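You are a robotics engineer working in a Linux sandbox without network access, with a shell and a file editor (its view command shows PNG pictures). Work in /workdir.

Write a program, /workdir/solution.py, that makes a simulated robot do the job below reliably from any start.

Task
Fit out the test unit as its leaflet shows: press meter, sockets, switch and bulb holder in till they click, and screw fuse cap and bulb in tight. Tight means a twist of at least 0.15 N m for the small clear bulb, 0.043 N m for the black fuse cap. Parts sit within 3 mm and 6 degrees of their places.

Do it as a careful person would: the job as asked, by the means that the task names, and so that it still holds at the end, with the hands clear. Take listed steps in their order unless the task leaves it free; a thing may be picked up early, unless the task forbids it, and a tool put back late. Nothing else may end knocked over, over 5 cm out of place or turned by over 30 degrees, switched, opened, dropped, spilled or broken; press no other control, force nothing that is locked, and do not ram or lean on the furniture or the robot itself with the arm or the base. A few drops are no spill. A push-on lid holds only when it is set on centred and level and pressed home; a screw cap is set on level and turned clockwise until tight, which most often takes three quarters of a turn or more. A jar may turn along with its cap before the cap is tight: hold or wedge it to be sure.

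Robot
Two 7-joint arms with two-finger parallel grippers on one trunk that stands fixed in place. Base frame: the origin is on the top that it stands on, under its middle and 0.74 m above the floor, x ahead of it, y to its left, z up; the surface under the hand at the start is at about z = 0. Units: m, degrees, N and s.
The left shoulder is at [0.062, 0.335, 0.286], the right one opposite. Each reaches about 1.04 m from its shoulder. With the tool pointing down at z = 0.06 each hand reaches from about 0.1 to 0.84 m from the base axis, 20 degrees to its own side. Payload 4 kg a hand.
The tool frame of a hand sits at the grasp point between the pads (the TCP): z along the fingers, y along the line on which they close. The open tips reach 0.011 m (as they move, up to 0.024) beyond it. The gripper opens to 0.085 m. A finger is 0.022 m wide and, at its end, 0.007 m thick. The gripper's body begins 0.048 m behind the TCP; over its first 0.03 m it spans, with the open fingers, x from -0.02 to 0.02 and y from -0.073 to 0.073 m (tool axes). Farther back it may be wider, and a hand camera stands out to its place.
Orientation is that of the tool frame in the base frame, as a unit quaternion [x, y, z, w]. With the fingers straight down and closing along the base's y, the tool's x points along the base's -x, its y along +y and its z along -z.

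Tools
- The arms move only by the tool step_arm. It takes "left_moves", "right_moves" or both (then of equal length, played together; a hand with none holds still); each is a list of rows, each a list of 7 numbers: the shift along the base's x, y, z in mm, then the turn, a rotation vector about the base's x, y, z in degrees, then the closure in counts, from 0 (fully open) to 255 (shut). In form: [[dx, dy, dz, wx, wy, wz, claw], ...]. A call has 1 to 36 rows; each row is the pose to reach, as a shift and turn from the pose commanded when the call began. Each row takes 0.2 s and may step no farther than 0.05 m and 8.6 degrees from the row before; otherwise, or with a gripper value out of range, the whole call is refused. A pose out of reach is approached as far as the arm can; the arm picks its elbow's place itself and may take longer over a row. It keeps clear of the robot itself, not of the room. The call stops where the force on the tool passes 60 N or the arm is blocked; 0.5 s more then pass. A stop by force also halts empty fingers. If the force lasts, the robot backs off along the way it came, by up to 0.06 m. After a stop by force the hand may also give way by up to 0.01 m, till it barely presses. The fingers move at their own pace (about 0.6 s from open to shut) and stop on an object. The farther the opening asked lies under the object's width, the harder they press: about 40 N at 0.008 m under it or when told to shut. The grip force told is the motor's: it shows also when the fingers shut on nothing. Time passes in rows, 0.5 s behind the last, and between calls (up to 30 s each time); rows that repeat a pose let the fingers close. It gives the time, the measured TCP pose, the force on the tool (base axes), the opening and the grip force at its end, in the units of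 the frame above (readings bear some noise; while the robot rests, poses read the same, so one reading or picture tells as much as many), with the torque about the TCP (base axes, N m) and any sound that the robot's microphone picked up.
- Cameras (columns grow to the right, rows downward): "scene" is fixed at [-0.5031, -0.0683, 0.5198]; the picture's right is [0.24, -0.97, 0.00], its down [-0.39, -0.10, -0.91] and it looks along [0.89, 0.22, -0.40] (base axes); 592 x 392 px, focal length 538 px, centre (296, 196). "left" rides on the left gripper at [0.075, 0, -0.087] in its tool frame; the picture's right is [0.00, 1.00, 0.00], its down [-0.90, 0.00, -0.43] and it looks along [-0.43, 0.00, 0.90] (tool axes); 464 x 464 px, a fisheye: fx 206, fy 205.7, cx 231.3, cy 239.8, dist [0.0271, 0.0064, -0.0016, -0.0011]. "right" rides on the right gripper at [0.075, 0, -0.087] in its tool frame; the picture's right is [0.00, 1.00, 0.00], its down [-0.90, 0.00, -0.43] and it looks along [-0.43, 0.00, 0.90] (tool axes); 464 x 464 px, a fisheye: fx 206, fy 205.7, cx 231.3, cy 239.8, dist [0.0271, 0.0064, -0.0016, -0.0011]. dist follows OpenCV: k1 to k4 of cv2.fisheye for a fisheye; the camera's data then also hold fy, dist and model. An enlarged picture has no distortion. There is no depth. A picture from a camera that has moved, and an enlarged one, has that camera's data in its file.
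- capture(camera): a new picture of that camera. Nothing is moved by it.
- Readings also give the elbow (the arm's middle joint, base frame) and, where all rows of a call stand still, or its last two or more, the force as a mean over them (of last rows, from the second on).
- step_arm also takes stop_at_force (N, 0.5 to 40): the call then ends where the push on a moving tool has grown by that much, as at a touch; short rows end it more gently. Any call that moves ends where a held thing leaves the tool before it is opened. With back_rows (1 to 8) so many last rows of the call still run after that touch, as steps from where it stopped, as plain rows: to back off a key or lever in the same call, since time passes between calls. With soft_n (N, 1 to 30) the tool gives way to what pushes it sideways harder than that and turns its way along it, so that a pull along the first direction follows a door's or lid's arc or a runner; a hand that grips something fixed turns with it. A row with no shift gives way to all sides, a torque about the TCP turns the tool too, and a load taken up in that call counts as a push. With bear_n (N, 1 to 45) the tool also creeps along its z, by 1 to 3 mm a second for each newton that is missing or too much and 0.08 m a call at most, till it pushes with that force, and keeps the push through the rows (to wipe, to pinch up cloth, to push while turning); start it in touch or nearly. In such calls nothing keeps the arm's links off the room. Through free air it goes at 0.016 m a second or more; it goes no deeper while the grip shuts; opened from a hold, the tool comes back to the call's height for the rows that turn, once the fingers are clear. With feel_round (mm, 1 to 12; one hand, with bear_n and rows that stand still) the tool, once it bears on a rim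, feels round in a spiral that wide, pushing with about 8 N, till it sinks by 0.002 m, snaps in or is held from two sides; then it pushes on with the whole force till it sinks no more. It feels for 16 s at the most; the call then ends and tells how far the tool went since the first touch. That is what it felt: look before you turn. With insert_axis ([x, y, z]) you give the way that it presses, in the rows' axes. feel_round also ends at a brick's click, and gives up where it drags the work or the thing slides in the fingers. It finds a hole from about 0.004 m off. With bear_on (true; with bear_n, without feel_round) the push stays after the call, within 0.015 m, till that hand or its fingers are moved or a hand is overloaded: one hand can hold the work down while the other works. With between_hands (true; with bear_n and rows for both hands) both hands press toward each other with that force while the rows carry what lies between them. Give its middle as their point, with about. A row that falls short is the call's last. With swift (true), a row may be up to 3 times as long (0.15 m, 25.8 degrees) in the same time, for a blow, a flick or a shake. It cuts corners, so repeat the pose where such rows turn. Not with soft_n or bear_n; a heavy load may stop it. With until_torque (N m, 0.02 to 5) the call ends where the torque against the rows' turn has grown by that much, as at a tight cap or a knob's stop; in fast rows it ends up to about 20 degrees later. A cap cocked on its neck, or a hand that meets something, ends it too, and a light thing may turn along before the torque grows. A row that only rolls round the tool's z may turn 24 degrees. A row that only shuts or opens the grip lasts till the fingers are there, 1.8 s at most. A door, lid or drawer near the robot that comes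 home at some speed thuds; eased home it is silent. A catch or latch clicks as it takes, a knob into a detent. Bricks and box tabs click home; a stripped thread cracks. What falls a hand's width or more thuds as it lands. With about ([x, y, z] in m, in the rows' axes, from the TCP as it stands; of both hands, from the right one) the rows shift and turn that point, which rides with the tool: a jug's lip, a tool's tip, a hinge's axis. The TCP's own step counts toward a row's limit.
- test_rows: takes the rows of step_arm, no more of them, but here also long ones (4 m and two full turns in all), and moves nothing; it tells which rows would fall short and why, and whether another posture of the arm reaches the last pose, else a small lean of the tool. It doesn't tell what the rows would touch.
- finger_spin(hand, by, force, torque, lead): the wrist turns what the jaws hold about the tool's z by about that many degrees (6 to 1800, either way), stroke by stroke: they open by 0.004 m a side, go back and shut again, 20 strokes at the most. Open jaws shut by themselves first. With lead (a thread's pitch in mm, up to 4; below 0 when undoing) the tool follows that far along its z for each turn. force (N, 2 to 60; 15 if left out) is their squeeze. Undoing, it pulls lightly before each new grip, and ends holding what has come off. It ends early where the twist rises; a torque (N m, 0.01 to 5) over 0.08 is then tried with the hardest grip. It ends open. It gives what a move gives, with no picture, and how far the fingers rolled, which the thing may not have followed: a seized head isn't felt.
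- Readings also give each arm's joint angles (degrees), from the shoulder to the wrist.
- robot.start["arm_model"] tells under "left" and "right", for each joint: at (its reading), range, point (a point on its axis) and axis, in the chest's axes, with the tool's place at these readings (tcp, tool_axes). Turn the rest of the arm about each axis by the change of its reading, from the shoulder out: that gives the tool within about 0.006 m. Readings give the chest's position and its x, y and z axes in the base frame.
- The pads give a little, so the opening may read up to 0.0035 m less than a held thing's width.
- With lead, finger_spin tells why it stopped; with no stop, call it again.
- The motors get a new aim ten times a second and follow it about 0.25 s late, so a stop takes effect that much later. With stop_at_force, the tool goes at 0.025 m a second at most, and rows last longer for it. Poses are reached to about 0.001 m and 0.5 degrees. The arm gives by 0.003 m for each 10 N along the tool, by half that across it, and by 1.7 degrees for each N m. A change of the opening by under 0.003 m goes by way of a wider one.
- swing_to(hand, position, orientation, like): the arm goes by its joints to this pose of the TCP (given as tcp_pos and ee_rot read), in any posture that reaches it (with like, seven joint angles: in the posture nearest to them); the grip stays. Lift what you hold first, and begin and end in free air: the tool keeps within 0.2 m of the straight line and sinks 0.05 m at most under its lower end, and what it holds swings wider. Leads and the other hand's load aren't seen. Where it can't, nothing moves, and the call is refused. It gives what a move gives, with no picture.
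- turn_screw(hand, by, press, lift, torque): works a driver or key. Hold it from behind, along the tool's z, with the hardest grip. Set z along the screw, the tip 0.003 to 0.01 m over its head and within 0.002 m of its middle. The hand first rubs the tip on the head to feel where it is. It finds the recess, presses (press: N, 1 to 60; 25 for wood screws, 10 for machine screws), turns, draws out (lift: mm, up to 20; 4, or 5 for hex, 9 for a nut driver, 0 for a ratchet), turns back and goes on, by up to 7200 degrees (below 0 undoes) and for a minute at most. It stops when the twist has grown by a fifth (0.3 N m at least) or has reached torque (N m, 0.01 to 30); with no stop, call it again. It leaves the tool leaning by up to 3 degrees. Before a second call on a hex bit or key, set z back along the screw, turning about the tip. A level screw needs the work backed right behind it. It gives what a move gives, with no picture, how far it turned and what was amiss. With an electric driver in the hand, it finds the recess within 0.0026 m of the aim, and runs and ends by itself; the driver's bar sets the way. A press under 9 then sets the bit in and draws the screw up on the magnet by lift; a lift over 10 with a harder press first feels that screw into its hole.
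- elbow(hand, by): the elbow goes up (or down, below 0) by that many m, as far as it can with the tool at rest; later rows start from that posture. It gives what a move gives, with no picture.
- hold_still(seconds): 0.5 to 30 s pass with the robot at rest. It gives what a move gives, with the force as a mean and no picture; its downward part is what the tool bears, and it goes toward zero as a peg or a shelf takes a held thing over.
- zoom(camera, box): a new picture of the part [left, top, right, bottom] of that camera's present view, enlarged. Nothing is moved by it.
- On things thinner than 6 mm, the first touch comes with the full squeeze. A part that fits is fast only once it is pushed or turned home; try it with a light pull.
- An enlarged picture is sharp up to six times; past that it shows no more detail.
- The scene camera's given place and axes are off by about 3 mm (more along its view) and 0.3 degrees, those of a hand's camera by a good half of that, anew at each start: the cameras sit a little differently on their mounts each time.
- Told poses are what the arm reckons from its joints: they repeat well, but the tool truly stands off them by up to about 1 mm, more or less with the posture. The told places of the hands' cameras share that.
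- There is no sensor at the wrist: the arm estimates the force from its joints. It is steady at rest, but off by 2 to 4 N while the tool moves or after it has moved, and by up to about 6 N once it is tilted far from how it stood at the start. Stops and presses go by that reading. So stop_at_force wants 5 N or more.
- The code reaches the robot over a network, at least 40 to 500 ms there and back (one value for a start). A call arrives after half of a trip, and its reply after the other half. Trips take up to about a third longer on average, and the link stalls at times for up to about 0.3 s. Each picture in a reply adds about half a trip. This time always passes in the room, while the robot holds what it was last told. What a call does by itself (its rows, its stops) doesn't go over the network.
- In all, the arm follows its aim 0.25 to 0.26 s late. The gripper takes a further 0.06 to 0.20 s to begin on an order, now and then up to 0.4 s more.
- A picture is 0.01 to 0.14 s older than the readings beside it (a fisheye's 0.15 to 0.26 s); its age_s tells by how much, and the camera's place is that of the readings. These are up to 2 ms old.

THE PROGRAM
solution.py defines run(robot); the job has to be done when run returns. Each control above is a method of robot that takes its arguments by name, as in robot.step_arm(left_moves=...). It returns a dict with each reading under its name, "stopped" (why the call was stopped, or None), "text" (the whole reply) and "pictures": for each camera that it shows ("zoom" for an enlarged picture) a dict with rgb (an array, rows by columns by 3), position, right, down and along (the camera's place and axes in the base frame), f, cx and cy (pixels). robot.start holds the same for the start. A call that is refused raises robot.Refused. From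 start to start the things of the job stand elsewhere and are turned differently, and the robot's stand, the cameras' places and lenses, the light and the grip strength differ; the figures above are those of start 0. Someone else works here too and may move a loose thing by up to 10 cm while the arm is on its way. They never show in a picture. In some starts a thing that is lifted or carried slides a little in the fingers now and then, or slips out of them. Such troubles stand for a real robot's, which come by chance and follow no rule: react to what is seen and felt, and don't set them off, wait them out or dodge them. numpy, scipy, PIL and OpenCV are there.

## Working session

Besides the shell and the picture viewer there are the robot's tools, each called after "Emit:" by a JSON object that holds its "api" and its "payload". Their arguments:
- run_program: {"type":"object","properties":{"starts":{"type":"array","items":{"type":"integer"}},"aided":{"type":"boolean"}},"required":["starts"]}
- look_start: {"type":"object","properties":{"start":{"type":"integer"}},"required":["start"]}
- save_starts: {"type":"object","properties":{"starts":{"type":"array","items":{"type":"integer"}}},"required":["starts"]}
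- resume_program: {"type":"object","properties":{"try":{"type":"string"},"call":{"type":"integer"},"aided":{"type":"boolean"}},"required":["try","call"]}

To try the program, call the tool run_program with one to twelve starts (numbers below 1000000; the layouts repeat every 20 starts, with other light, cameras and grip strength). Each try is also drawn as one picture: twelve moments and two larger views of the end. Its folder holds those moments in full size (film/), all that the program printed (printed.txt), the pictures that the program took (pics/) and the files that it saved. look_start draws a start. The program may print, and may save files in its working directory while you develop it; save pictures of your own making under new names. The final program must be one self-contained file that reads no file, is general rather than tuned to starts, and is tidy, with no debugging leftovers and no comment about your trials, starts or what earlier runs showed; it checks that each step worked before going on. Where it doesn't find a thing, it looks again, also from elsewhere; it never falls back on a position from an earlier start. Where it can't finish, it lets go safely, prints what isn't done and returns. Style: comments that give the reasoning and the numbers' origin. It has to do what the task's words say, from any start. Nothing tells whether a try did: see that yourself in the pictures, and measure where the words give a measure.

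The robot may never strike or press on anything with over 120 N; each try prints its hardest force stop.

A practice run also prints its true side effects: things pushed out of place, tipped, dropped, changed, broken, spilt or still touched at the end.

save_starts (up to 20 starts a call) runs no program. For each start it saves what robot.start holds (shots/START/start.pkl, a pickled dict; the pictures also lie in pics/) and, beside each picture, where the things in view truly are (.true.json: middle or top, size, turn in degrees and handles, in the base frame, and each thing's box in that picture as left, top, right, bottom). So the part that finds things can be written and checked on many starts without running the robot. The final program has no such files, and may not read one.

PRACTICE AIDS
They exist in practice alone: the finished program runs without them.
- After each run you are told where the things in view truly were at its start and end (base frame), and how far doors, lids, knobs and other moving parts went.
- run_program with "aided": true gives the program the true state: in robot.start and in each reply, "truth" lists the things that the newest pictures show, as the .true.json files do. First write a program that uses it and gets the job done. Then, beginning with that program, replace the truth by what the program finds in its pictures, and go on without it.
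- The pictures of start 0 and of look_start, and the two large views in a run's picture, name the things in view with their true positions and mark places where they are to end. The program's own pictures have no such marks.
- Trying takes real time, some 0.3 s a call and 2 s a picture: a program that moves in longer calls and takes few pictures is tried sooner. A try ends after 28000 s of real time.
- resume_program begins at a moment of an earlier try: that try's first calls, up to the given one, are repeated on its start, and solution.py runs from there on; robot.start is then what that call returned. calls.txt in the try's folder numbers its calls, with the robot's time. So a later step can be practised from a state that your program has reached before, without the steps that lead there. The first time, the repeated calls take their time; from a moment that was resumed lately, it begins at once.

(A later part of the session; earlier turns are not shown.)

View /workdir/view/a.png

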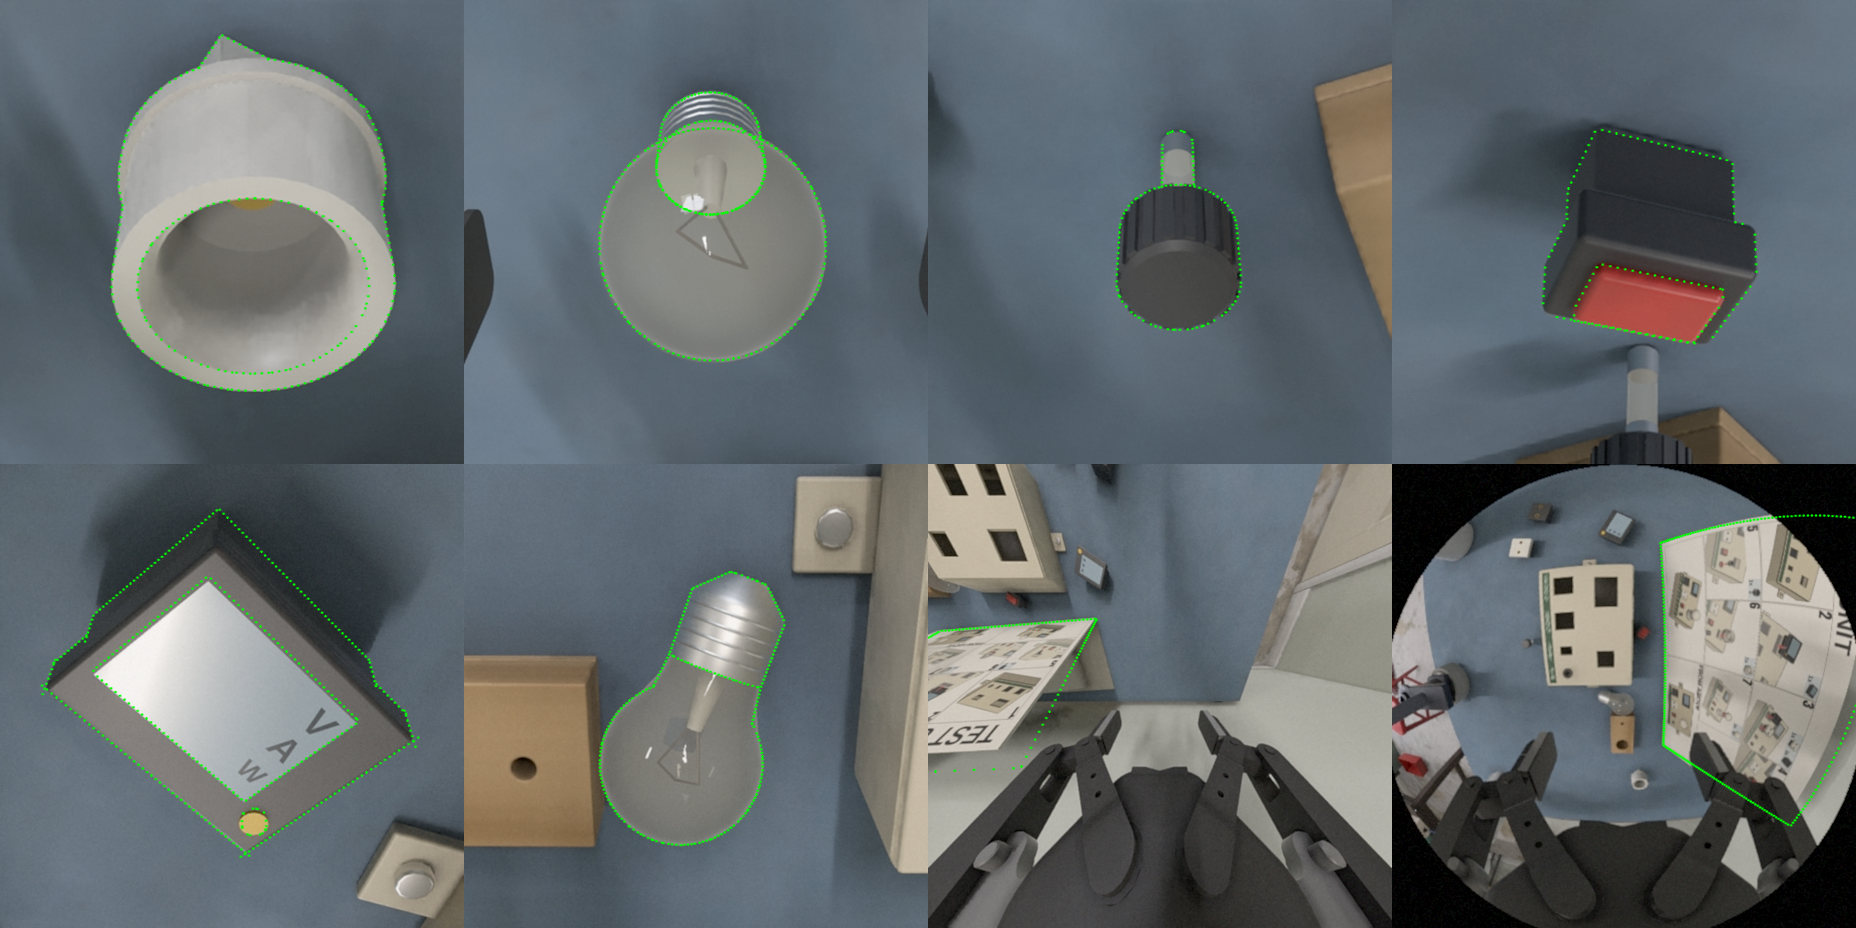

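```bash
cd /workdir && ls -la . dev src runs
```

```text
.:
total 44
drwxr-xr-x  9 agent agent 4096 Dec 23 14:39 .
drwxr-xr-x 22 root  root  4096 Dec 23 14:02 ..
drwxr-xr-x  2 agent agent 4096 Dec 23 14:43 dev
drwxr-xr-x  2 agent agent 4096 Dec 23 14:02 pics
drwxr-xr-x 11 agent agent 4096 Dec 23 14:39 runs
drwxr-xr-x 22 agent agent 4096 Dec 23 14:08 shots
-rw-r--r--  1 agent agent 5998 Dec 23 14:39 solution.py
drwxr-xr-x  2 agent agent 4096 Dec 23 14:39 src
drwxr-xr-x  3 agent agent 4096 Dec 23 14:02 start0
drwxr-xr-x  2 agent agent 4096 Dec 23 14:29 view

dev:
total 80
drwxr-xr-x 2 agent agent 4096 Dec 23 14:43 .
drwxr-xr-x 9 agent agent 4096 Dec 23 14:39 ..
-rw-r--r-- 1 agent agent 1311 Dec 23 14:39 core.py
-rw-r--r-- 1 agent agent 2084 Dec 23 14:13 e1.py
-rw-r--r-- 1 agent agent 3345 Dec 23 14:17 e2.py
-rw-r--r-- 1 agent agent  374 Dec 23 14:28 e3.py
-rw-r--r-- 1 agent agent 2634 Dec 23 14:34 e4.py
-rw-r--r-- 1 agent agent 1243 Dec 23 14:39 e5.py
-rw-r--r-- 1 agent agent 1049 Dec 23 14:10 lst.py
-rw-r--r-- 1 agent agent  732 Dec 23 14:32 m1.py
-rw-r--r-- 1 agent agent 2347 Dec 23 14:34 m2.py
-rw-r--r-- 1 agent agent 3108 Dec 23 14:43 m3.py
-rw-r--r-- 1 agent agent 5428 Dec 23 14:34 meas.py
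-rw-r--r-- 1 agent agent 2221 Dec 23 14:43 meas2.py
-rw-r--r-- 1 agent agent 4755 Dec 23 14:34 mini.py
-rw-r--r-- 1 agent agent  621 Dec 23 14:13 mont.py
-rw-r--r-- 1 agent agent 1509 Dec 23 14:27 ortho.py

runs:
total 44
drwxr-xr-x 11 agent agent 4096 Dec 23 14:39 .
drwxr-xr-x  9 agent agent 4096 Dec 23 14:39 ..
drwxr-xr-x  3 agent agent 4096 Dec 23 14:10 002_start14
drwxr-xr-x  4 agent agent 4096 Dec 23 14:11 003_start9
drwxr-xr-x  4 agent agent 4096 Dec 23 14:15 004_start11
drwxr-xr-x  4 agent agent 4096 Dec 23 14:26 005_start11
drwxr-xr-x  4 agent agent 4096 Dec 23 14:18 005_start14
drwxr-xr-x  4 agent agent 4096 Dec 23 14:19 005_start7
drwxr-xr-x  4 agent agent 4096 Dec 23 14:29 006_start9
drwxr-xr-x  4 agent agent 4096 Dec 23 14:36 007_start11
drwxr-xr-x  4 agent agent 4096 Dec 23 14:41 008_start5

src:
total 28
drwxr-xr-x 2 agent agent 4096 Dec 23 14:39 .
drwxr-xr-x 9 agent agent 4096 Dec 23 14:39 ..
-rw-r--r-- 1 agent agent 2285 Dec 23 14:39 10_head.py
-rw-r--r-- 1 agent agent 6617 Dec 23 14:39 20_shapes.py
-rw-r--r-- 1 agent agent 8027 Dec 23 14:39 30_vision.py
```

```bash
cd /workdir && cat src/10_head.py src/20_shapes.py src/30_vision.py
```

```text
"""Fit out the test unit as its leaflet shows.

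The leaflet's steps are: meter, both sockets, switch, fuse cap, bulb holder, bulb.

Everything on the table is known by a model made of convex solids. The same models serve to
find things in the hand cameras' pictures, to measure their poses by their outlines, and to keep
the hands off them. A part that can't go straight from where it lies to its place is first set
down somewhere better. Just before a part goes in, it and its hole are measured from one camera
pose, so that the errors of the arm and of the camera's mount drop out.

Lengths are in mm, angles in degrees. A pose is a 4 x 4 matrix, in the base frame unless its name
says otherwise.
"""
import itertools

import cv2
import numpy as np
from numpy.linalg import inv, norm
from scipy.ndimage import gaussian_filter1d
from scipy.spatial import ConvexHull
from scipy.spatial.transform import Rotation


# ------------------------------------------------------------------------------------------ poses

def pose(x=0.0, y=0.0, z=0.0, yaw=0.0, pitch=0.0, roll=0.0):
    """A frame at (x, y, z), turned about z, then about its new y, then about its new x."""
    frame = np.eye(4)
    frame[:3, :3] = Rotation.from_euler("ZYX", [yaw, pitch, roll], degrees=True).as_matrix()
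    frame[:3, 3] = x, y, z
    return frame


def apply(frame, points):
    return np.asarray(points, float) @ frame[:3, :3].T + frame[:3, 3]


def moved(frame, step):
    """The frame shifted by step[:3] and turned about its own origin by the vector step[3:]."""
    new = frame.copy()
    new[:3, 3] += step[:3]
    new[:3, :3] = Rotation.from_rotvec(step[3:], degrees=True).as_matrix() @ frame[:3, :3]
    return new


def step_between(start, end):
    """The step for which moved(start, step) is end."""
    turn = Rotation.from_matrix(end[:3, :3] @ start[:3, :3].T).as_rotvec(degrees=True)
    return np.r_[end[:3, 3] - start[:3, 3], turn]


def yaw_of(frame):
    """The heading of a frame that is pitched or rolled by little, taken from its y axis."""
    return np.degrees(np.arctan2(-frame[0, 1], frame[1, 1]))


def tilt_of(frame):
    return np.degrees(np.arccos(np.clip(frame[2, 2], -1, 1)))


def unit_length(vectors):
    return vectors / (norm(vectors, axis=-1, keepdims=True) + 1e-12)


# ----------------------------------------------------------------------------------------- shapes

# Typical RGB values. Only the direction of the step between two of them is used, in log colour,
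# so brightness and colour cast don't matter.
TABLE = (62, 80, 98)
BLACK = (36, 37, 40)
WHITE = (175, 174, 166)
BEIGE = (188, 178, 152)
GREEN = (50, 82, 60)
RED = (165, 45, 40)
BRASS = (165, 125, 40)
DISPLAY = (125, 145, 155)
GLASS = (98, 100, 98)
CREAM = (135, 132, 115)
STEEL = (105, 112, 120)
WOOD = (145, 105, 65)
GREY = (85, 85, 88)


class Solid:
    """A convex piece of a model: the hull of some corners, grown by the radius of its edges."""

    def __init__(self, corners, colour, rounding=0.0, clear=False):
        self.corners = np.array(corners, float)
        self.colour, self.rounding, self.clear = colour, rounding, clear
        self.sunk = 0.0
        self.centre = self.corners.mean(0)
        self.radius = norm(self.corners - self.centre, axis=1).max() + 2 * rounding
        hull = ConvexHull(self.corners)
        self.planes = np.unique(hull.equations.round(5), axis=0) - [0, 0, 0, rounding]
        normals = hull.equations[:, :3]
        creases = [(np.delete(hull.simplices[i], k), (i, j))
                   for i, around in enumerate(hull.neighbors) for k, j in enumerate(around)
                   if i < j and normals[i] @ normals[j] < 0.9999]
        self.edges = self.corners[np.array([ends for ends, _ in creases])]
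        self.flanks = normals[np.array([faces for _, faces in creases])]

    def outline(self, eye, spacing):
        """Evenly spaced points of the outline seen from eye, and the way outward at each."""
        sight = unit_length(eye - self.edges[:, 0])
        on_outline = np.einsum("efk,ek->ef", self.flanks, sight).prod(1) < 0
        start = self.edges[on_outline, 0]
        along = self.edges[on_outline, 1] - start
        lengths = norm(np.cross(along, sight[on_outline]), axis=1)
        ends = np.cumsum(lengths)
        marks = np.arange(spacing / 2, lengths.sum(), spacing)
        edge = np.searchsorted(ends, marks)
        points = start[edge] + along[edge] * (1 - (ends[edge] - marks) / lengths[edge])[:, None]
        outward = unit_length(np.cross(along[edge], eye - points))
        outward *= np.sign(np.sum(outward * (points - self.centre), 1))[:, None]
        return points + self.rounding * outward, outward

    def entry(self, eye, rays):
        """How far each ray from eye goes till it enters the solid; infinite if it misses."""
        reach = np.full(len(rays), np.inf)
        to_centre = self.centre - eye
        near = np.flatnonzero(to_centre @ to_centre - (rays @ to_centre) ** 2 < self.radius ** 2)
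        rate = rays[near] @ self.planes[:, :3].T + 1e-12
        crossing = -(self.planes[:, :3] @ eye + self.planes[:, 3]) / rate
        enters = np.where(rate < 0, crossing, 0).max(1)
        leaves = np.where(rate > 0, crossing, np.inf).min(1)
        reach[near] = np.where(enters < leaves, enters, np.inf)
        return reach

    def distance(self, points):
        """A lower bound of each point's distance from the solid, exact in front of a face."""
        return (points @ self.planes[:, :3].T + self.planes[:, 3]).max(1)


def box(xs, ys, zs, colour=BLACK, rounding=0.0):
    spans = [(min(span) + rounding, max(span) - rounding) for span in (xs, ys, zs)]
    return Solid(list(itertools.product(*spans)), colour, rounding)


def block(width, depth, zs, colour=BLACK, at=(0, 0), rounding=0.0):
    return box((at[0] - width / 2, at[0] + width / 2), (at[1] - depth / 2, at[1] + depth / 2), zs,
               colour, rounding)


def turned(profile, colour, at=(0, 0), clear=False):
    """A solid of revolution from pairs of diameter and height."""
    angles = np.radians(np.arange(0, 360, 10))
    return Solid([(at[0] + d / 2 * np.cos(a), at[1] + d / 2 * np.sin(a), z)
                  for d, z in profile for a in angles], colour, clear=clear)


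def cylinder(diameter, zs, colour=BLACK, at=(0, 0)):
    return turned([(diameter, z) for z in zs], colour, at)


def cutout(width, depth, at):
    """A hole in the unit's 3 mm panel. Its outline lies on its walls, under a 0.7 mm chamfer."""
    hole = block(width, depth, (PANEL, PANEL + 0.05), BLACK, at)
    walls = block(width, depth, (PANEL - 3, PANEL - 0.7), BLACK, at)
    hole.edges, hole.flanks, hole.sunk = walls.edges, walls.flanks * [-1, -1, 1], 5.0
    return hole


class Thing:
    """A model and where it is; pose is None while that isn't known."""

    def __init__(self, name, solids, where=None):
        self.name, self.solids, self.pose = name, solids, where

    def at(self, where):
        return Thing(self.name, self.solids, where)


# All sizes are measured from enlarged pictures. A model's origin is the middle of its foot. Seen
# from the unit's labelled front, its x points right and its y to the back.
PANEL = 56.0
METER_AT, HOLDER_AT = (-56, 34), (54, 32)
BLACK_AT, WHITE_AT, SWITCH_AT, FUSE_AT = (-70, -34), (-12, -34), (38, -34), (77, -34)
UNIT = [block(200, 150, (0, PANEL), BEIGE, rounding=1.0),
        cutout(48.7, 36.7, METER_AT), cutout(28.7, 28.7, HOLDER_AT),
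        cutout(28.7, 32.7, BLACK_AT), cutout(28.7, 32.7, WHITE_AT), cutout(14.7, 20.7, SWITCH_AT),
        cylinder(18, (PANEL, PANEL + 4), BLACK, FUSE_AT),
        block(190, 13, (PANEL, PANEL + 0.2), GREEN, (0, -63)),
        block(244, 24, (0, 3), BEIGE)]
STAND = [block(96, 48, (0, 26), WOOD, rounding=0.8),
         cylinder(27.8, (26, 26.05), (70, 48, 28), (24, 0)),
         cylinder(7, (26, 26.05), (40, 28, 18), (-30, 0))]
METER = [block(48, 36, (0, 20)), block(55, 43, (20, 28), rounding=1.0),
         block(41, 29, (28, 28.2), DISPLAY, (-3.5, 2)), cylinder(5.6, (28, 29), BRASS, (22, -14.5))]
SWITCH = [block(14, 20, (0, 16)), block(19, 25, (16, 24), rounding=1.0),
          block(12, 18, (24, 25.6), RED)]
FUSE_CAP = [cylinder(5, (0, 20.5), STEEL), turned([(16.2, 20.5), (16.2, 32), (14, 33.2)], BLACK)]
HOLDER = [block(28, 28, (0, 12), WHITE), cylinder(42, (12, 15), WHITE),
          cylinder(39, (15, 38), WHITE), cylinder(31, (38, 38.05), (125, 124, 118))]
BULB = [cylinder(26, (4, 25.4), STEEL), cylinder(26, (25.4, 25.5), CREAM),
        turned([(45 * np.cos(a), 52 + 22.5 * np.sin(a)) for a in np.radians(range(-85, 86, 10))],
               GLASS, clear=True)]


def socket(colour):
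    rings = [cylinder(6.8, (29, 29.1), BRASS, (x, 0)) for x in (-9.5, 9.5)]
    bores = [cylinder(5.2, (29.1, 29.2), BLACK, (x, 0)) for x in (-9.5, 9.5)]
    return [block(28, 32, (0, 20)), block(35, 39, (20, 29), colour, rounding=1.2)] + rings + bores


# ----------------------------------------------------------------------------------------- vision

def log_colour(rgb):
    """Brightness and two hues on a log scale. Hue counts threefold, as shadows leave it alone."""
    red, green, blue = np.moveaxis(np.log(np.asarray(rgb, np.float32) + 12), -1, 0)
    return np.stack([(red + green + blue) / 3, 3 * (blue - red), 3 * (green - red)], -1)


def sample(image, pixels):
    pixels = pixels.astype(np.float32)
    return cv2.remap(image, pixels[..., 0], pixels[..., 1], cv2.INTER_LINEAR,
                     borderMode=cv2.BORDER_REPLICATE)


class View:
    """A picture and the pose of its camera (x right, y down, z along the view)."""

    def __init__(self, picture, camera):
        self.rgb = np.asarray(picture["rgb"], np.float32)
        self.camera, self.eye = camera, camera[:3, 3]
        self.focal = np.array([picture["f"], picture.get("fy", picture["f"])])
        self.centre = np.array([picture["cx"], picture["cy"]]) - 0.5
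        self.size = np.array(self.rgb.shape[1::-1])
        self.fisheye = picture.get("model") == "fisheye"
        if self.fisheye:
            self.angles = np.linspace(0, 1.6, 400)
            self.radii = self.angles * np.polyval([*picture["dist"][::-1], 1], self.angles ** 2)

    def project(self, points):
        local = (points - self.eye) @ self.camera[:3, :3]
        if self.fisheye:
            angle = np.arctan2(norm(local[..., :2], axis=-1), local[..., 2])
            flat = unit_length(local[..., :2]) * np.interp(angle, self.angles, self.radii)[..., None]
        else:
            flat = local[..., :2] / np.maximum(local[..., 2:], 1e-3)
        return self.centre + self.focal * flat

    def rays(self, pixels):
        flat = (pixels - self.centre) / self.focal
        radius = norm(flat, axis=-1, keepdims=True)
        angle = np.interp(radius, self.radii, self.angles) if self.fisheye else np.arctan(radius)
        local = np.concatenate([unit_length(flat) * np.sin(angle), np.cos(angle)], -1)
        return local @ self.camera[:3, :3].T

    def shows(self, pixels):
        """Whether pixels lie in the picture, which for a fisheye is the inscribed circle."""
        if self.fisheye:
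            return norm(pixels - self.centre, axis=-1) < self.size[0] / 2 - 8
        return np.all((pixels > 3) & (pixels < self.size - 4), -1)


def entries(things, eye, rays):
    """For each solid of the things (rows), how far each ray (columns) goes till it enters."""
    rows = []
    for thing in things:
        local_eye, local_rays = apply(inv(thing.pose), eye), rays @ thing.pose[:3, :3]
        rows += [solid.entry(local_eye, local_rays) for solid in thing.solids]
    return np.array(rows)


def visible_outline(thing, others, eye, spacing):
    """Points of a thing's outlines that can be seen from eye against another colour.

    Gives the points, the way outward at each and the step in log colour to expect that way.
    """
    pieces = [solid.outline(apply(inv(thing.pose), eye), spacing) for solid in thing.solids]
    owner = np.repeat(np.arange(len(pieces)), [len(points) for points, _ in pieces])
    points = apply(thing.pose, np.vstack([points for points, _ in pieces]))
    outward = np.vstack([way for _, way in pieces]) @ thing.pose[:3, :3].T
    solids = [solid for each in [thing, *others] for solid in each.solids]
    # A ray that passes just outside an outline meets what hides it, or else its background.
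    reach = entries([thing, *others], eye, unit_length(points + 0.2 * outward - eye))
    reach[owner, np.arange(len(points))] = np.inf
    slack = 0.7 + np.array([solid.sunk for solid in thing.solids])[owner]
    opaque = [not solid.clear for solid in solids]
    seen = reach[opaque].min(0) > norm(points - eye, axis=1) - slack
    colours = log_colour([solid.colour for solid in solids] + [TABLE])
    step = colours[np.where(np.isfinite(reach.min(0)), reach.argmin(0), -1)] - colours[owner]
    keep = seen & (norm(step, axis=1) > 0.2)
    return points[keep], outward[keep], unit_length(step[keep])


def find_edges(view, pixels, normals, steps, span):
    """How many pixels along each normal the expected colour step lies, and whether it was found."""
    offsets = np.arange(-round(span) - 4, round(span) + 4.1, 0.5)
    line = pixels[:, None] + normals[:, None] * offsets[:, None]
    aside = (normals[:, ::-1] * [-1, 1])[:, None]
    profile = np.mean([sample(view.rgb, line + k * aside) for k in range(-2, 3)], 0)
    slope = 2 * gaussian_filter1d(log_colour(profile), 2, axis=1, order=1)
    strength = np.einsum("nsk,nk->ns", slope, steps)
    peak = (strength >= np.roll(strength, 1, 1)) & (strength > np.roll(strength, -1, 1))
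    peak &= (strength > 0.02) & (strength > 0.4 * norm(slope, axis=2)) & (abs(offsets) <= span + 1)
    merit = peak * np.sqrt(abs(strength)) * np.exp(-0.5 * (offsets / span) ** 2)
    found = offsets[merit.argmax(1)]
    # A lens blurs light, not log colour, so the edge's exact place is taken from linear values.
    rise = norm(gaussian_filter1d((profile / 255) ** GAMMA, 1.5, axis=1, order=1), axis=2)
    for _ in range(3):
        weight = rise ** 2 * np.exp(-0.5 * ((offsets - found[:, None]) / 1.5) ** 2) + 1e-20
        found = weight @ offsets / weight.sum(1)
    return found, peak.any(1)

GAMMA = 2.2

def fit(thing, sights, freedom, spans=(3, 1.5, 0.8, 0.5), spacing=1.0, expected=None):
    """The pose at which a thing's outlines lie on the edges in some pictures.

    sights: pairs of a view and the other things in it.
    freedom: how far the pose may be off the expected one (by default thing.pose): along and about
        the base's axes, or a 6 x 6 matrix whose columns are such steps.
    spans: how far from the outline edges are sought, round by round.
    Gives the pose and the share of the outline that was found where the pose puts it.
    """
    freedom = np.diag(freedom) if np.ndim(freedom) == 1 else freedom
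    expected = thing.pose if expected is None else expected
    where, share = thing.pose, 0.0
    for span in spans:
        slopes, gaps, scales, total = [], [], [], 0
        for view, others in sights:
            points, outward, steps = visible_outline(thing.at(where), others, view.eye, spacing)
            shown = view.shows(view.project(points))
            points, outward, steps = points[shown], outward[shown], steps[shown]
            if len(points) < 8:
                continue
            pixels = view.project(points)
            along = view.project(points + 0.1 * np.cross(outward, unit_length(points - view.eye)))
            normals = unit_length((along - pixels)[:, ::-1] * [-1, 1])
            per_mm = np.sum((view.project(points + 0.1 * outward) - pixels) * normals, 1) / 0.1
            normals, per_mm = normals * np.sign(per_mm)[:, None], abs(per_mm)
            pixel_span = max(span * np.median(per_mm), 2.5)
            gap, found = find_edges(view, pixels, normals, steps, pixel_span)
            lever = np.radians(np.cross(points - where[:3, 3], outward))
            slopes.append((np.c_[outward, lever] * per_mm[:, None])[found])
            gaps.append(gap[found])
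            scales.append(np.full(found.sum(), pixel_span))
            total += len(points)
        if not total:
            return where, 0.0
        slopes, gaps, scales = np.vstack(slopes), np.concatenate(gaps), np.concatenate(scales)
        # Least squares with Cauchy weights. Neighbouring edge points err together, so each counts
        # as if it were uncertain by 3 pixels against the freedom.
        design, wanted, left = slopes @ freedom, gaps + slopes @ step_between(expected, where), gaps
        for width in (1, 0.5, 0.3, 0.3):
            weighted = design.T / (1 + (left / (width * scales)) ** 2) / 3 ** 2
            amounts = np.linalg.solve(weighted @ design + np.eye(6), weighted @ wanted)
            left = wanted - design @ amounts
        where, share = moved(expected, freedom @ amounts), np.sum(abs(left) < 0.6 * scales) / total
    return where, share
```

```bash
cd /workdir && cat dev/mini.py dev/core.py dev/e4.py
```

```text
import numpy as np, pickle, cv2, time
from scipy.spatial.transform import Rotation as Rot
DOWN=np.array([[-1.,0,0],[0,1,0],[0,0,-1]])
def Rz(d): return Rot.from_euler('z',d,degrees=True).as_matrix()
def Ry(d): return Rot.from_euler('y',d,degrees=True).as_matrix()
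def Rx(d): return Rot.from_euler('x',d,degrees=True).as_matrix()
def project(c,P):
    d=np.asarray(P,float)-c['position']
    x,y,z=d@c['right'],d@c['down'],d@c['along']
    if c.get('model')=='fisheye':
        r=np.hypot(x,y)+1e-12; t=np.arctan2(r,z); k=c['dist']
        td=t*(1+k[0]*t**2+k[1]*t**4+k[2]*t**6+k[3]*t**8)
        return np.stack([c['cx']+c['f']*td*x/r,c['cy']+c['fy']*td*y/r],-1)
    return np.stack([c['cx']+c['f']*x/z,c['cy']+c.get('fy',c['f'])*y/z],-1)
class B:
    def __init__(s,robot):
        s.r=robot; s.st=dict(robot.start); s.claw={'left':0,'right':0}; s.shots=[]; s.n=0
        s.cam={}
        for h in ('left','right'):
            c=robot.start['pictures'].get(h) or s.call('capture',camera=h)['pictures'][h]; p,R=s.pose(h)
            s.cam[h]=dict(c,position=R.T@(c['position']-p),right=R.T@c['right'],down=R.T@c['down'],along=R.T@c['along'])
    def call(s,name,**k):
        r=getattr(s.r,name)(**k); s.n+=1
        if 'left_tcp_pos' in r: s.st=r
        return r
    def pose(s,h): return np.array(s.st[h+'_tcp_pos']),Rot.from_quat(s.st[h+'_ee_rot']).as_matrix()
    def show(s,h,tag=''):
        r=s.st
        known=('time_s','left_','right_','chest')
        extra=[l for l in r['text'].split('\n') if not l.startswith(known)]
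        print(s.n,tag,r['time_s'],r[h+'_tcp_pos'],'F',r[h+'_wrist_force'],'M',r[h+'_moment'],'w',r[h+'_gripper_width'],r[h+'_gripper_force'],[e for e in extra if 'joints allow' not in e],file=open('log.txt','a'))
    def go(s,h,p,R=None,claw=None,step=0.04,hold=0,**k):
        p0,R0=s.pose(h); R=R0 if R is None else R
        if claw is not None: s.claw[h]=claw
        d=np.array(p)-p0; w=Rot.from_matrix(R@R0.T).as_rotvec(degrees=True)
        n=max(1,int(np.ceil(max(np.linalg.norm(d)/step,np.linalg.norm(w)/8))))
        rows=[[*map(float,d*1000*i/n),*map(float,w*i/n),s.claw[h]] for i in range(1,n+1)]
        rows+=[rows[-1]]*hold
        r=s.call('step_arm',**{h+'_moves':rows},**k)
        p1,R1=s.pose(h)
        s.show(h,'go err %s %.2f'%(np.round((p1-p)*1000,1),np.degrees(Rot.from_matrix(R@R1.T).magnitude())))
        return r
    def zoom(s,h,P,half,tag=''):
        p,R=s.pose(h); uv=project(s.cam[h],R.T@(np.array(P)-p))
        dist=np.linalg.norm(R.T@(np.array(P)-p)-s.cam[h]['position']); k=max(206*np.arctan(half/dist),36)
        box=[int(np.clip(v,0,464)) for v in (uv[0]-k,uv[1]-k,uv[0]+k,uv[1]+k)]
        r=s.call('zoom',camera=h,box=box)
        s.shots.append(dict(r['pictures']['zoom'],tag=tag,hand=h,p=p,R=R,n=s.n,box=box,truth=r.get('truth'),w=s.st[h+'_gripper_width']))
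    def cap(s,h,tag=''):
        r=s.call('capture',camera=h); p,R=s.pose(h if h!='scene' else 'left')
        s.shots.append(dict(r['pictures'][h],tag=tag,hand=h,p=p,R=R,n=s.n,truth=r.get('truth')))
    def szoom(s,P,half,tag=''):
        c=getattr(s,'sc',None) or s.r.start['pictures'].get('scene') or s.call('capture',camera='scene')['pictures']['scene']; s.sc=c
        uv=project(c,P); k=c['f']*half/np.linalg.norm(np.array(P)-c['position'])
        r=s.call('zoom',camera='scene',box=[int(max(0,uv[0]-1.5*k)),int(max(0,uv[1]-k)),int(min(592,uv[0]+1.5*k)),int(min(392,uv[1]+k))])
        s.shots.append(dict(r['pictures']['zoom'],tag=tag,hand='scene',n=s.n,truth=r.get('truth'),st={k:v for k,v in s.st.items() if k!='pictures'}))
    def save(s): pickle.dump(s.shots,open('shots.pkl','wb'))
SH={'left':np.array([0.06,0.33,0.2858]),'right':np.array([0.06,-0.33,0.2858])}
SIGN={'left':np.array([-1,1,1,1,1,1,1]),'right':np.array([1,1,-1,1,-1,1,-1])}
L1,L2,L3=0.4208,0.3144,0.3095
def fk(h,q):
    q=np.array(q)*SIGN[h]
    R=Rz(q[0])@Ry(q[1]); p=SH[h]+R[:,2]*L1
    R=R@Rz(q[2])@Ry(q[3]); p=p+R[:,2]*L2
    R=R@Rz(q[4])@Ry(q[5])@Rz(q[6]+180); return p+R[:,2]*L3,R
def ik(h,p,R):
    d=p-R[:,2]*L3-SH[h]; n=np.linalg.norm(d)
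    az=np.degrees(np.arctan2(d[1],d[0]))
    j4=np.degrees(np.arccos(np.clip((n*n-L1*L1-L2*L2)/(2*L1*L2),-1,1)))
    j2=np.degrees(np.arccos(d[2]/n)-np.arccos(np.clip((n*n+L1*L1-L2*L2)/(2*L1*n),-1,1)))
    e=Rot.from_matrix((Rz(az)@Ry(j2+j4)).T@R@Rz(180)).as_euler('ZYZ',degrees=True)
    return np.array([az,j2,0,j4,*e])*SIGN[h]
def swing(b,h,p,R):
    p=np.array(p,float); q=ik(h,p,R)
    try:
        b.call('swing_to',hand=h,position=[float(v) for v in p],orientation=[float(v) for v in Rot.from_matrix(R).as_quat()],like=[float(v) for v in q])
        b.show(h,'swing want %s'%np.round(q,0)); return True
    except b.r.Refused as e:
        print('refused',np.round(q),e); return False
import glob,pickle,sys
for _f in sorted(glob.glob('/workdir/src/[1-8]*.py')): exec(compile(open(_f).read(),_f,'exec'))
def told(c):
    T=np.eye(4); T[:3,3]=np.array(c['position'])*1000; T[:3,:3]=Rotation.from_matrix(np.stack([c['right'],c['down'],c['along']],1)).as_matrix(); return T
def mkview(c,mount=(0,)*6): return View(c,told(c)@moved(np.eye(4),np.array(mount,float)))
def tcp(c):
    T=np.eye(4); T[:3,3]=c['p']*1000; T[:3,:3]=c['R']; return T
def draw(view,things,others=(),spacing=1.0,text=''):
    im=(255*(view.rgb[...,::-1]/255.)**.7).astype(np.uint8).copy()
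    for t in things:
        P,_,_=visible_outline(t,[o for o in [*things,*others] if o is not t],view.eye,spacing)
        for p in view.project(P): cv2.circle(im,tuple(np.round(p*8).astype(int).tolist()),5,(0,255,0),-1,cv2.LINE_AA,3)
    cv2.putText(im,text,(3,12),0,.45,(0,255,255),1)
    return im
def grid(ims,n,out='/workdir/view/a.png',sc=1):
    ims=[cv2.resize(i,None,fx=sc,fy=sc,interpolation=cv2.INTER_AREA) for i in ims]
    while len(ims)%n: ims.append(ims[0]*0)
    cv2.imwrite(out,np.vstack([np.hstack(ims[i:i+n]) for i in range(0,len(ims),n)]))
def short(T): return np.round(np.r_[T[:3,3],Rotation.from_matrix(T[:3,:3]).as_euler('ZYX',degrees=True)],2).tolist()
np.set_printoptions(suppress=True,linewidth=200,precision=2)
def reach(w): return np.interp(w,[0,.018,.035,.052,.085],[.0239,.0241,.0231,.0206,.011])
def cnt(w): return int(np.interp(w,[0,.0182,.0348,.052,.0853],[255,200,150,100,0]))
def fine(b,h,p,R,n=3):
    for i in range(n): b.go(h,p,R)
def travel(b,h,p,y0,y1):
    n=int(abs(y1-y0)//150)+1; p0=b.pose(h)[0]
    for i in range(1,n+1): b.go(h,p0+(np.array(p)-p0)*i/n,Rz(y0+(y1-y0)*i/n)@DOWN)
def run(robot):
    b=B(robot); h='right'; H=0.0565
    U=lambda x,y:np.array([.3587+y/1000,.1035-x/1000,0]); Z=np.array([0,0,1.])
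    try:
        b.go('left',[0.3,0.55,0.33])
        b.go(h,[.37,-.2,.2],Rz(-49)@DOWN); y=-49
        for name,P,yg,w,tip,hole,yi,depth in (('switch',[.3725,-.2395,0],-49,.019,.0175,(38,-34),0,.016),('fuse',[.39815,-.1942,0],-90,.016,.0225,(77,-34),-90,.0165),('holder',[.1834,.0517,0],-50.5,.039,.018,(54,32),0,.012),('bulb',[.239,-.070,0],-90,.0445,.042,(54,32),-90,-.02)):
            P=np.array(P); gz=tip+reach(w); b.claw[h]=cnt(w+.012)
            travel(b,h,P+Z*.16,y,yg); R=Rz(yg)@DOWN
            fine(b,h,P+Z*(gz+.02),R,2); fine(b,h,P+Z*gz,R,2); b.zoom(h,P+Z*tip,.035,name)
            b.go(h,P+Z*gz,R,claw=255 if name!='bulb' else cnt(w-.005),hold=3); b.zoom(h,P+Z*tip,.035,name)
            b.go(h,P+Z*(gz+.11),R); T=U(*hole)
            travel(b,h,T+Z*(gz+.11),yg,yi); R=Rz(yi)@DOWN; y=yi
            b.zoom(h,T+Z*(tip+.11),.035,name)
            top={'fuse':.004,'bulb':.026}.get(name,0)
            fine(b,h,T+Z*(gz+H+top+.004),R); b.zoom(h,T+Z*(H+.015+top),.04,name)
            b.go(h,T+Z*(gz+H-depth-.003),R,step=.002,stop_at_force=7)
            b.zoom(h,T+Z*(H+top),.04,name)
            row=[0,0,0,0,0,0,b.claw[h]]
            if name in('switch','holder'):
                for f in (8,14,20,26,32,40):
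                    r=b.call('step_arm',right_moves=[row]*6,bear_n=f); b.show(h,'bear %d'%f)
                    if 'click' in r['text']: break
                b.call('step_arm',right_moves=[[0,0,k,0,0,0,b.claw[h]] for k in range(1,15)],stop_at_force=f+8); b.show(h,'pull')
            else:
                r=b.call('step_arm',right_moves=[row]*6,bear_n=5); b.show(h,'bear')
                for i in range(3):
                    r=b.call('finger_spin',hand=h,by=360,force=15,torque=.05 if name=='fuse' else .18,lead=1.5 if name=='fuse' else 3.6); b.show(h,'spin')
                    print([t for t in r['truth'] if name in t['name']],b.st[h+'_ee_rot'],file=open('log.txt','a'))
                    b.zoom(h,T+Z*(H+top+.01),.04,name)
            b.go(h,*b.pose(h),claw=cnt(w+.01),hold=2)
            b.go(h,b.pose(h)[0]+Z*.08,R); b.zoom(h,T+Z*(H+top),.04,name)
    finally:
        b.save()
```

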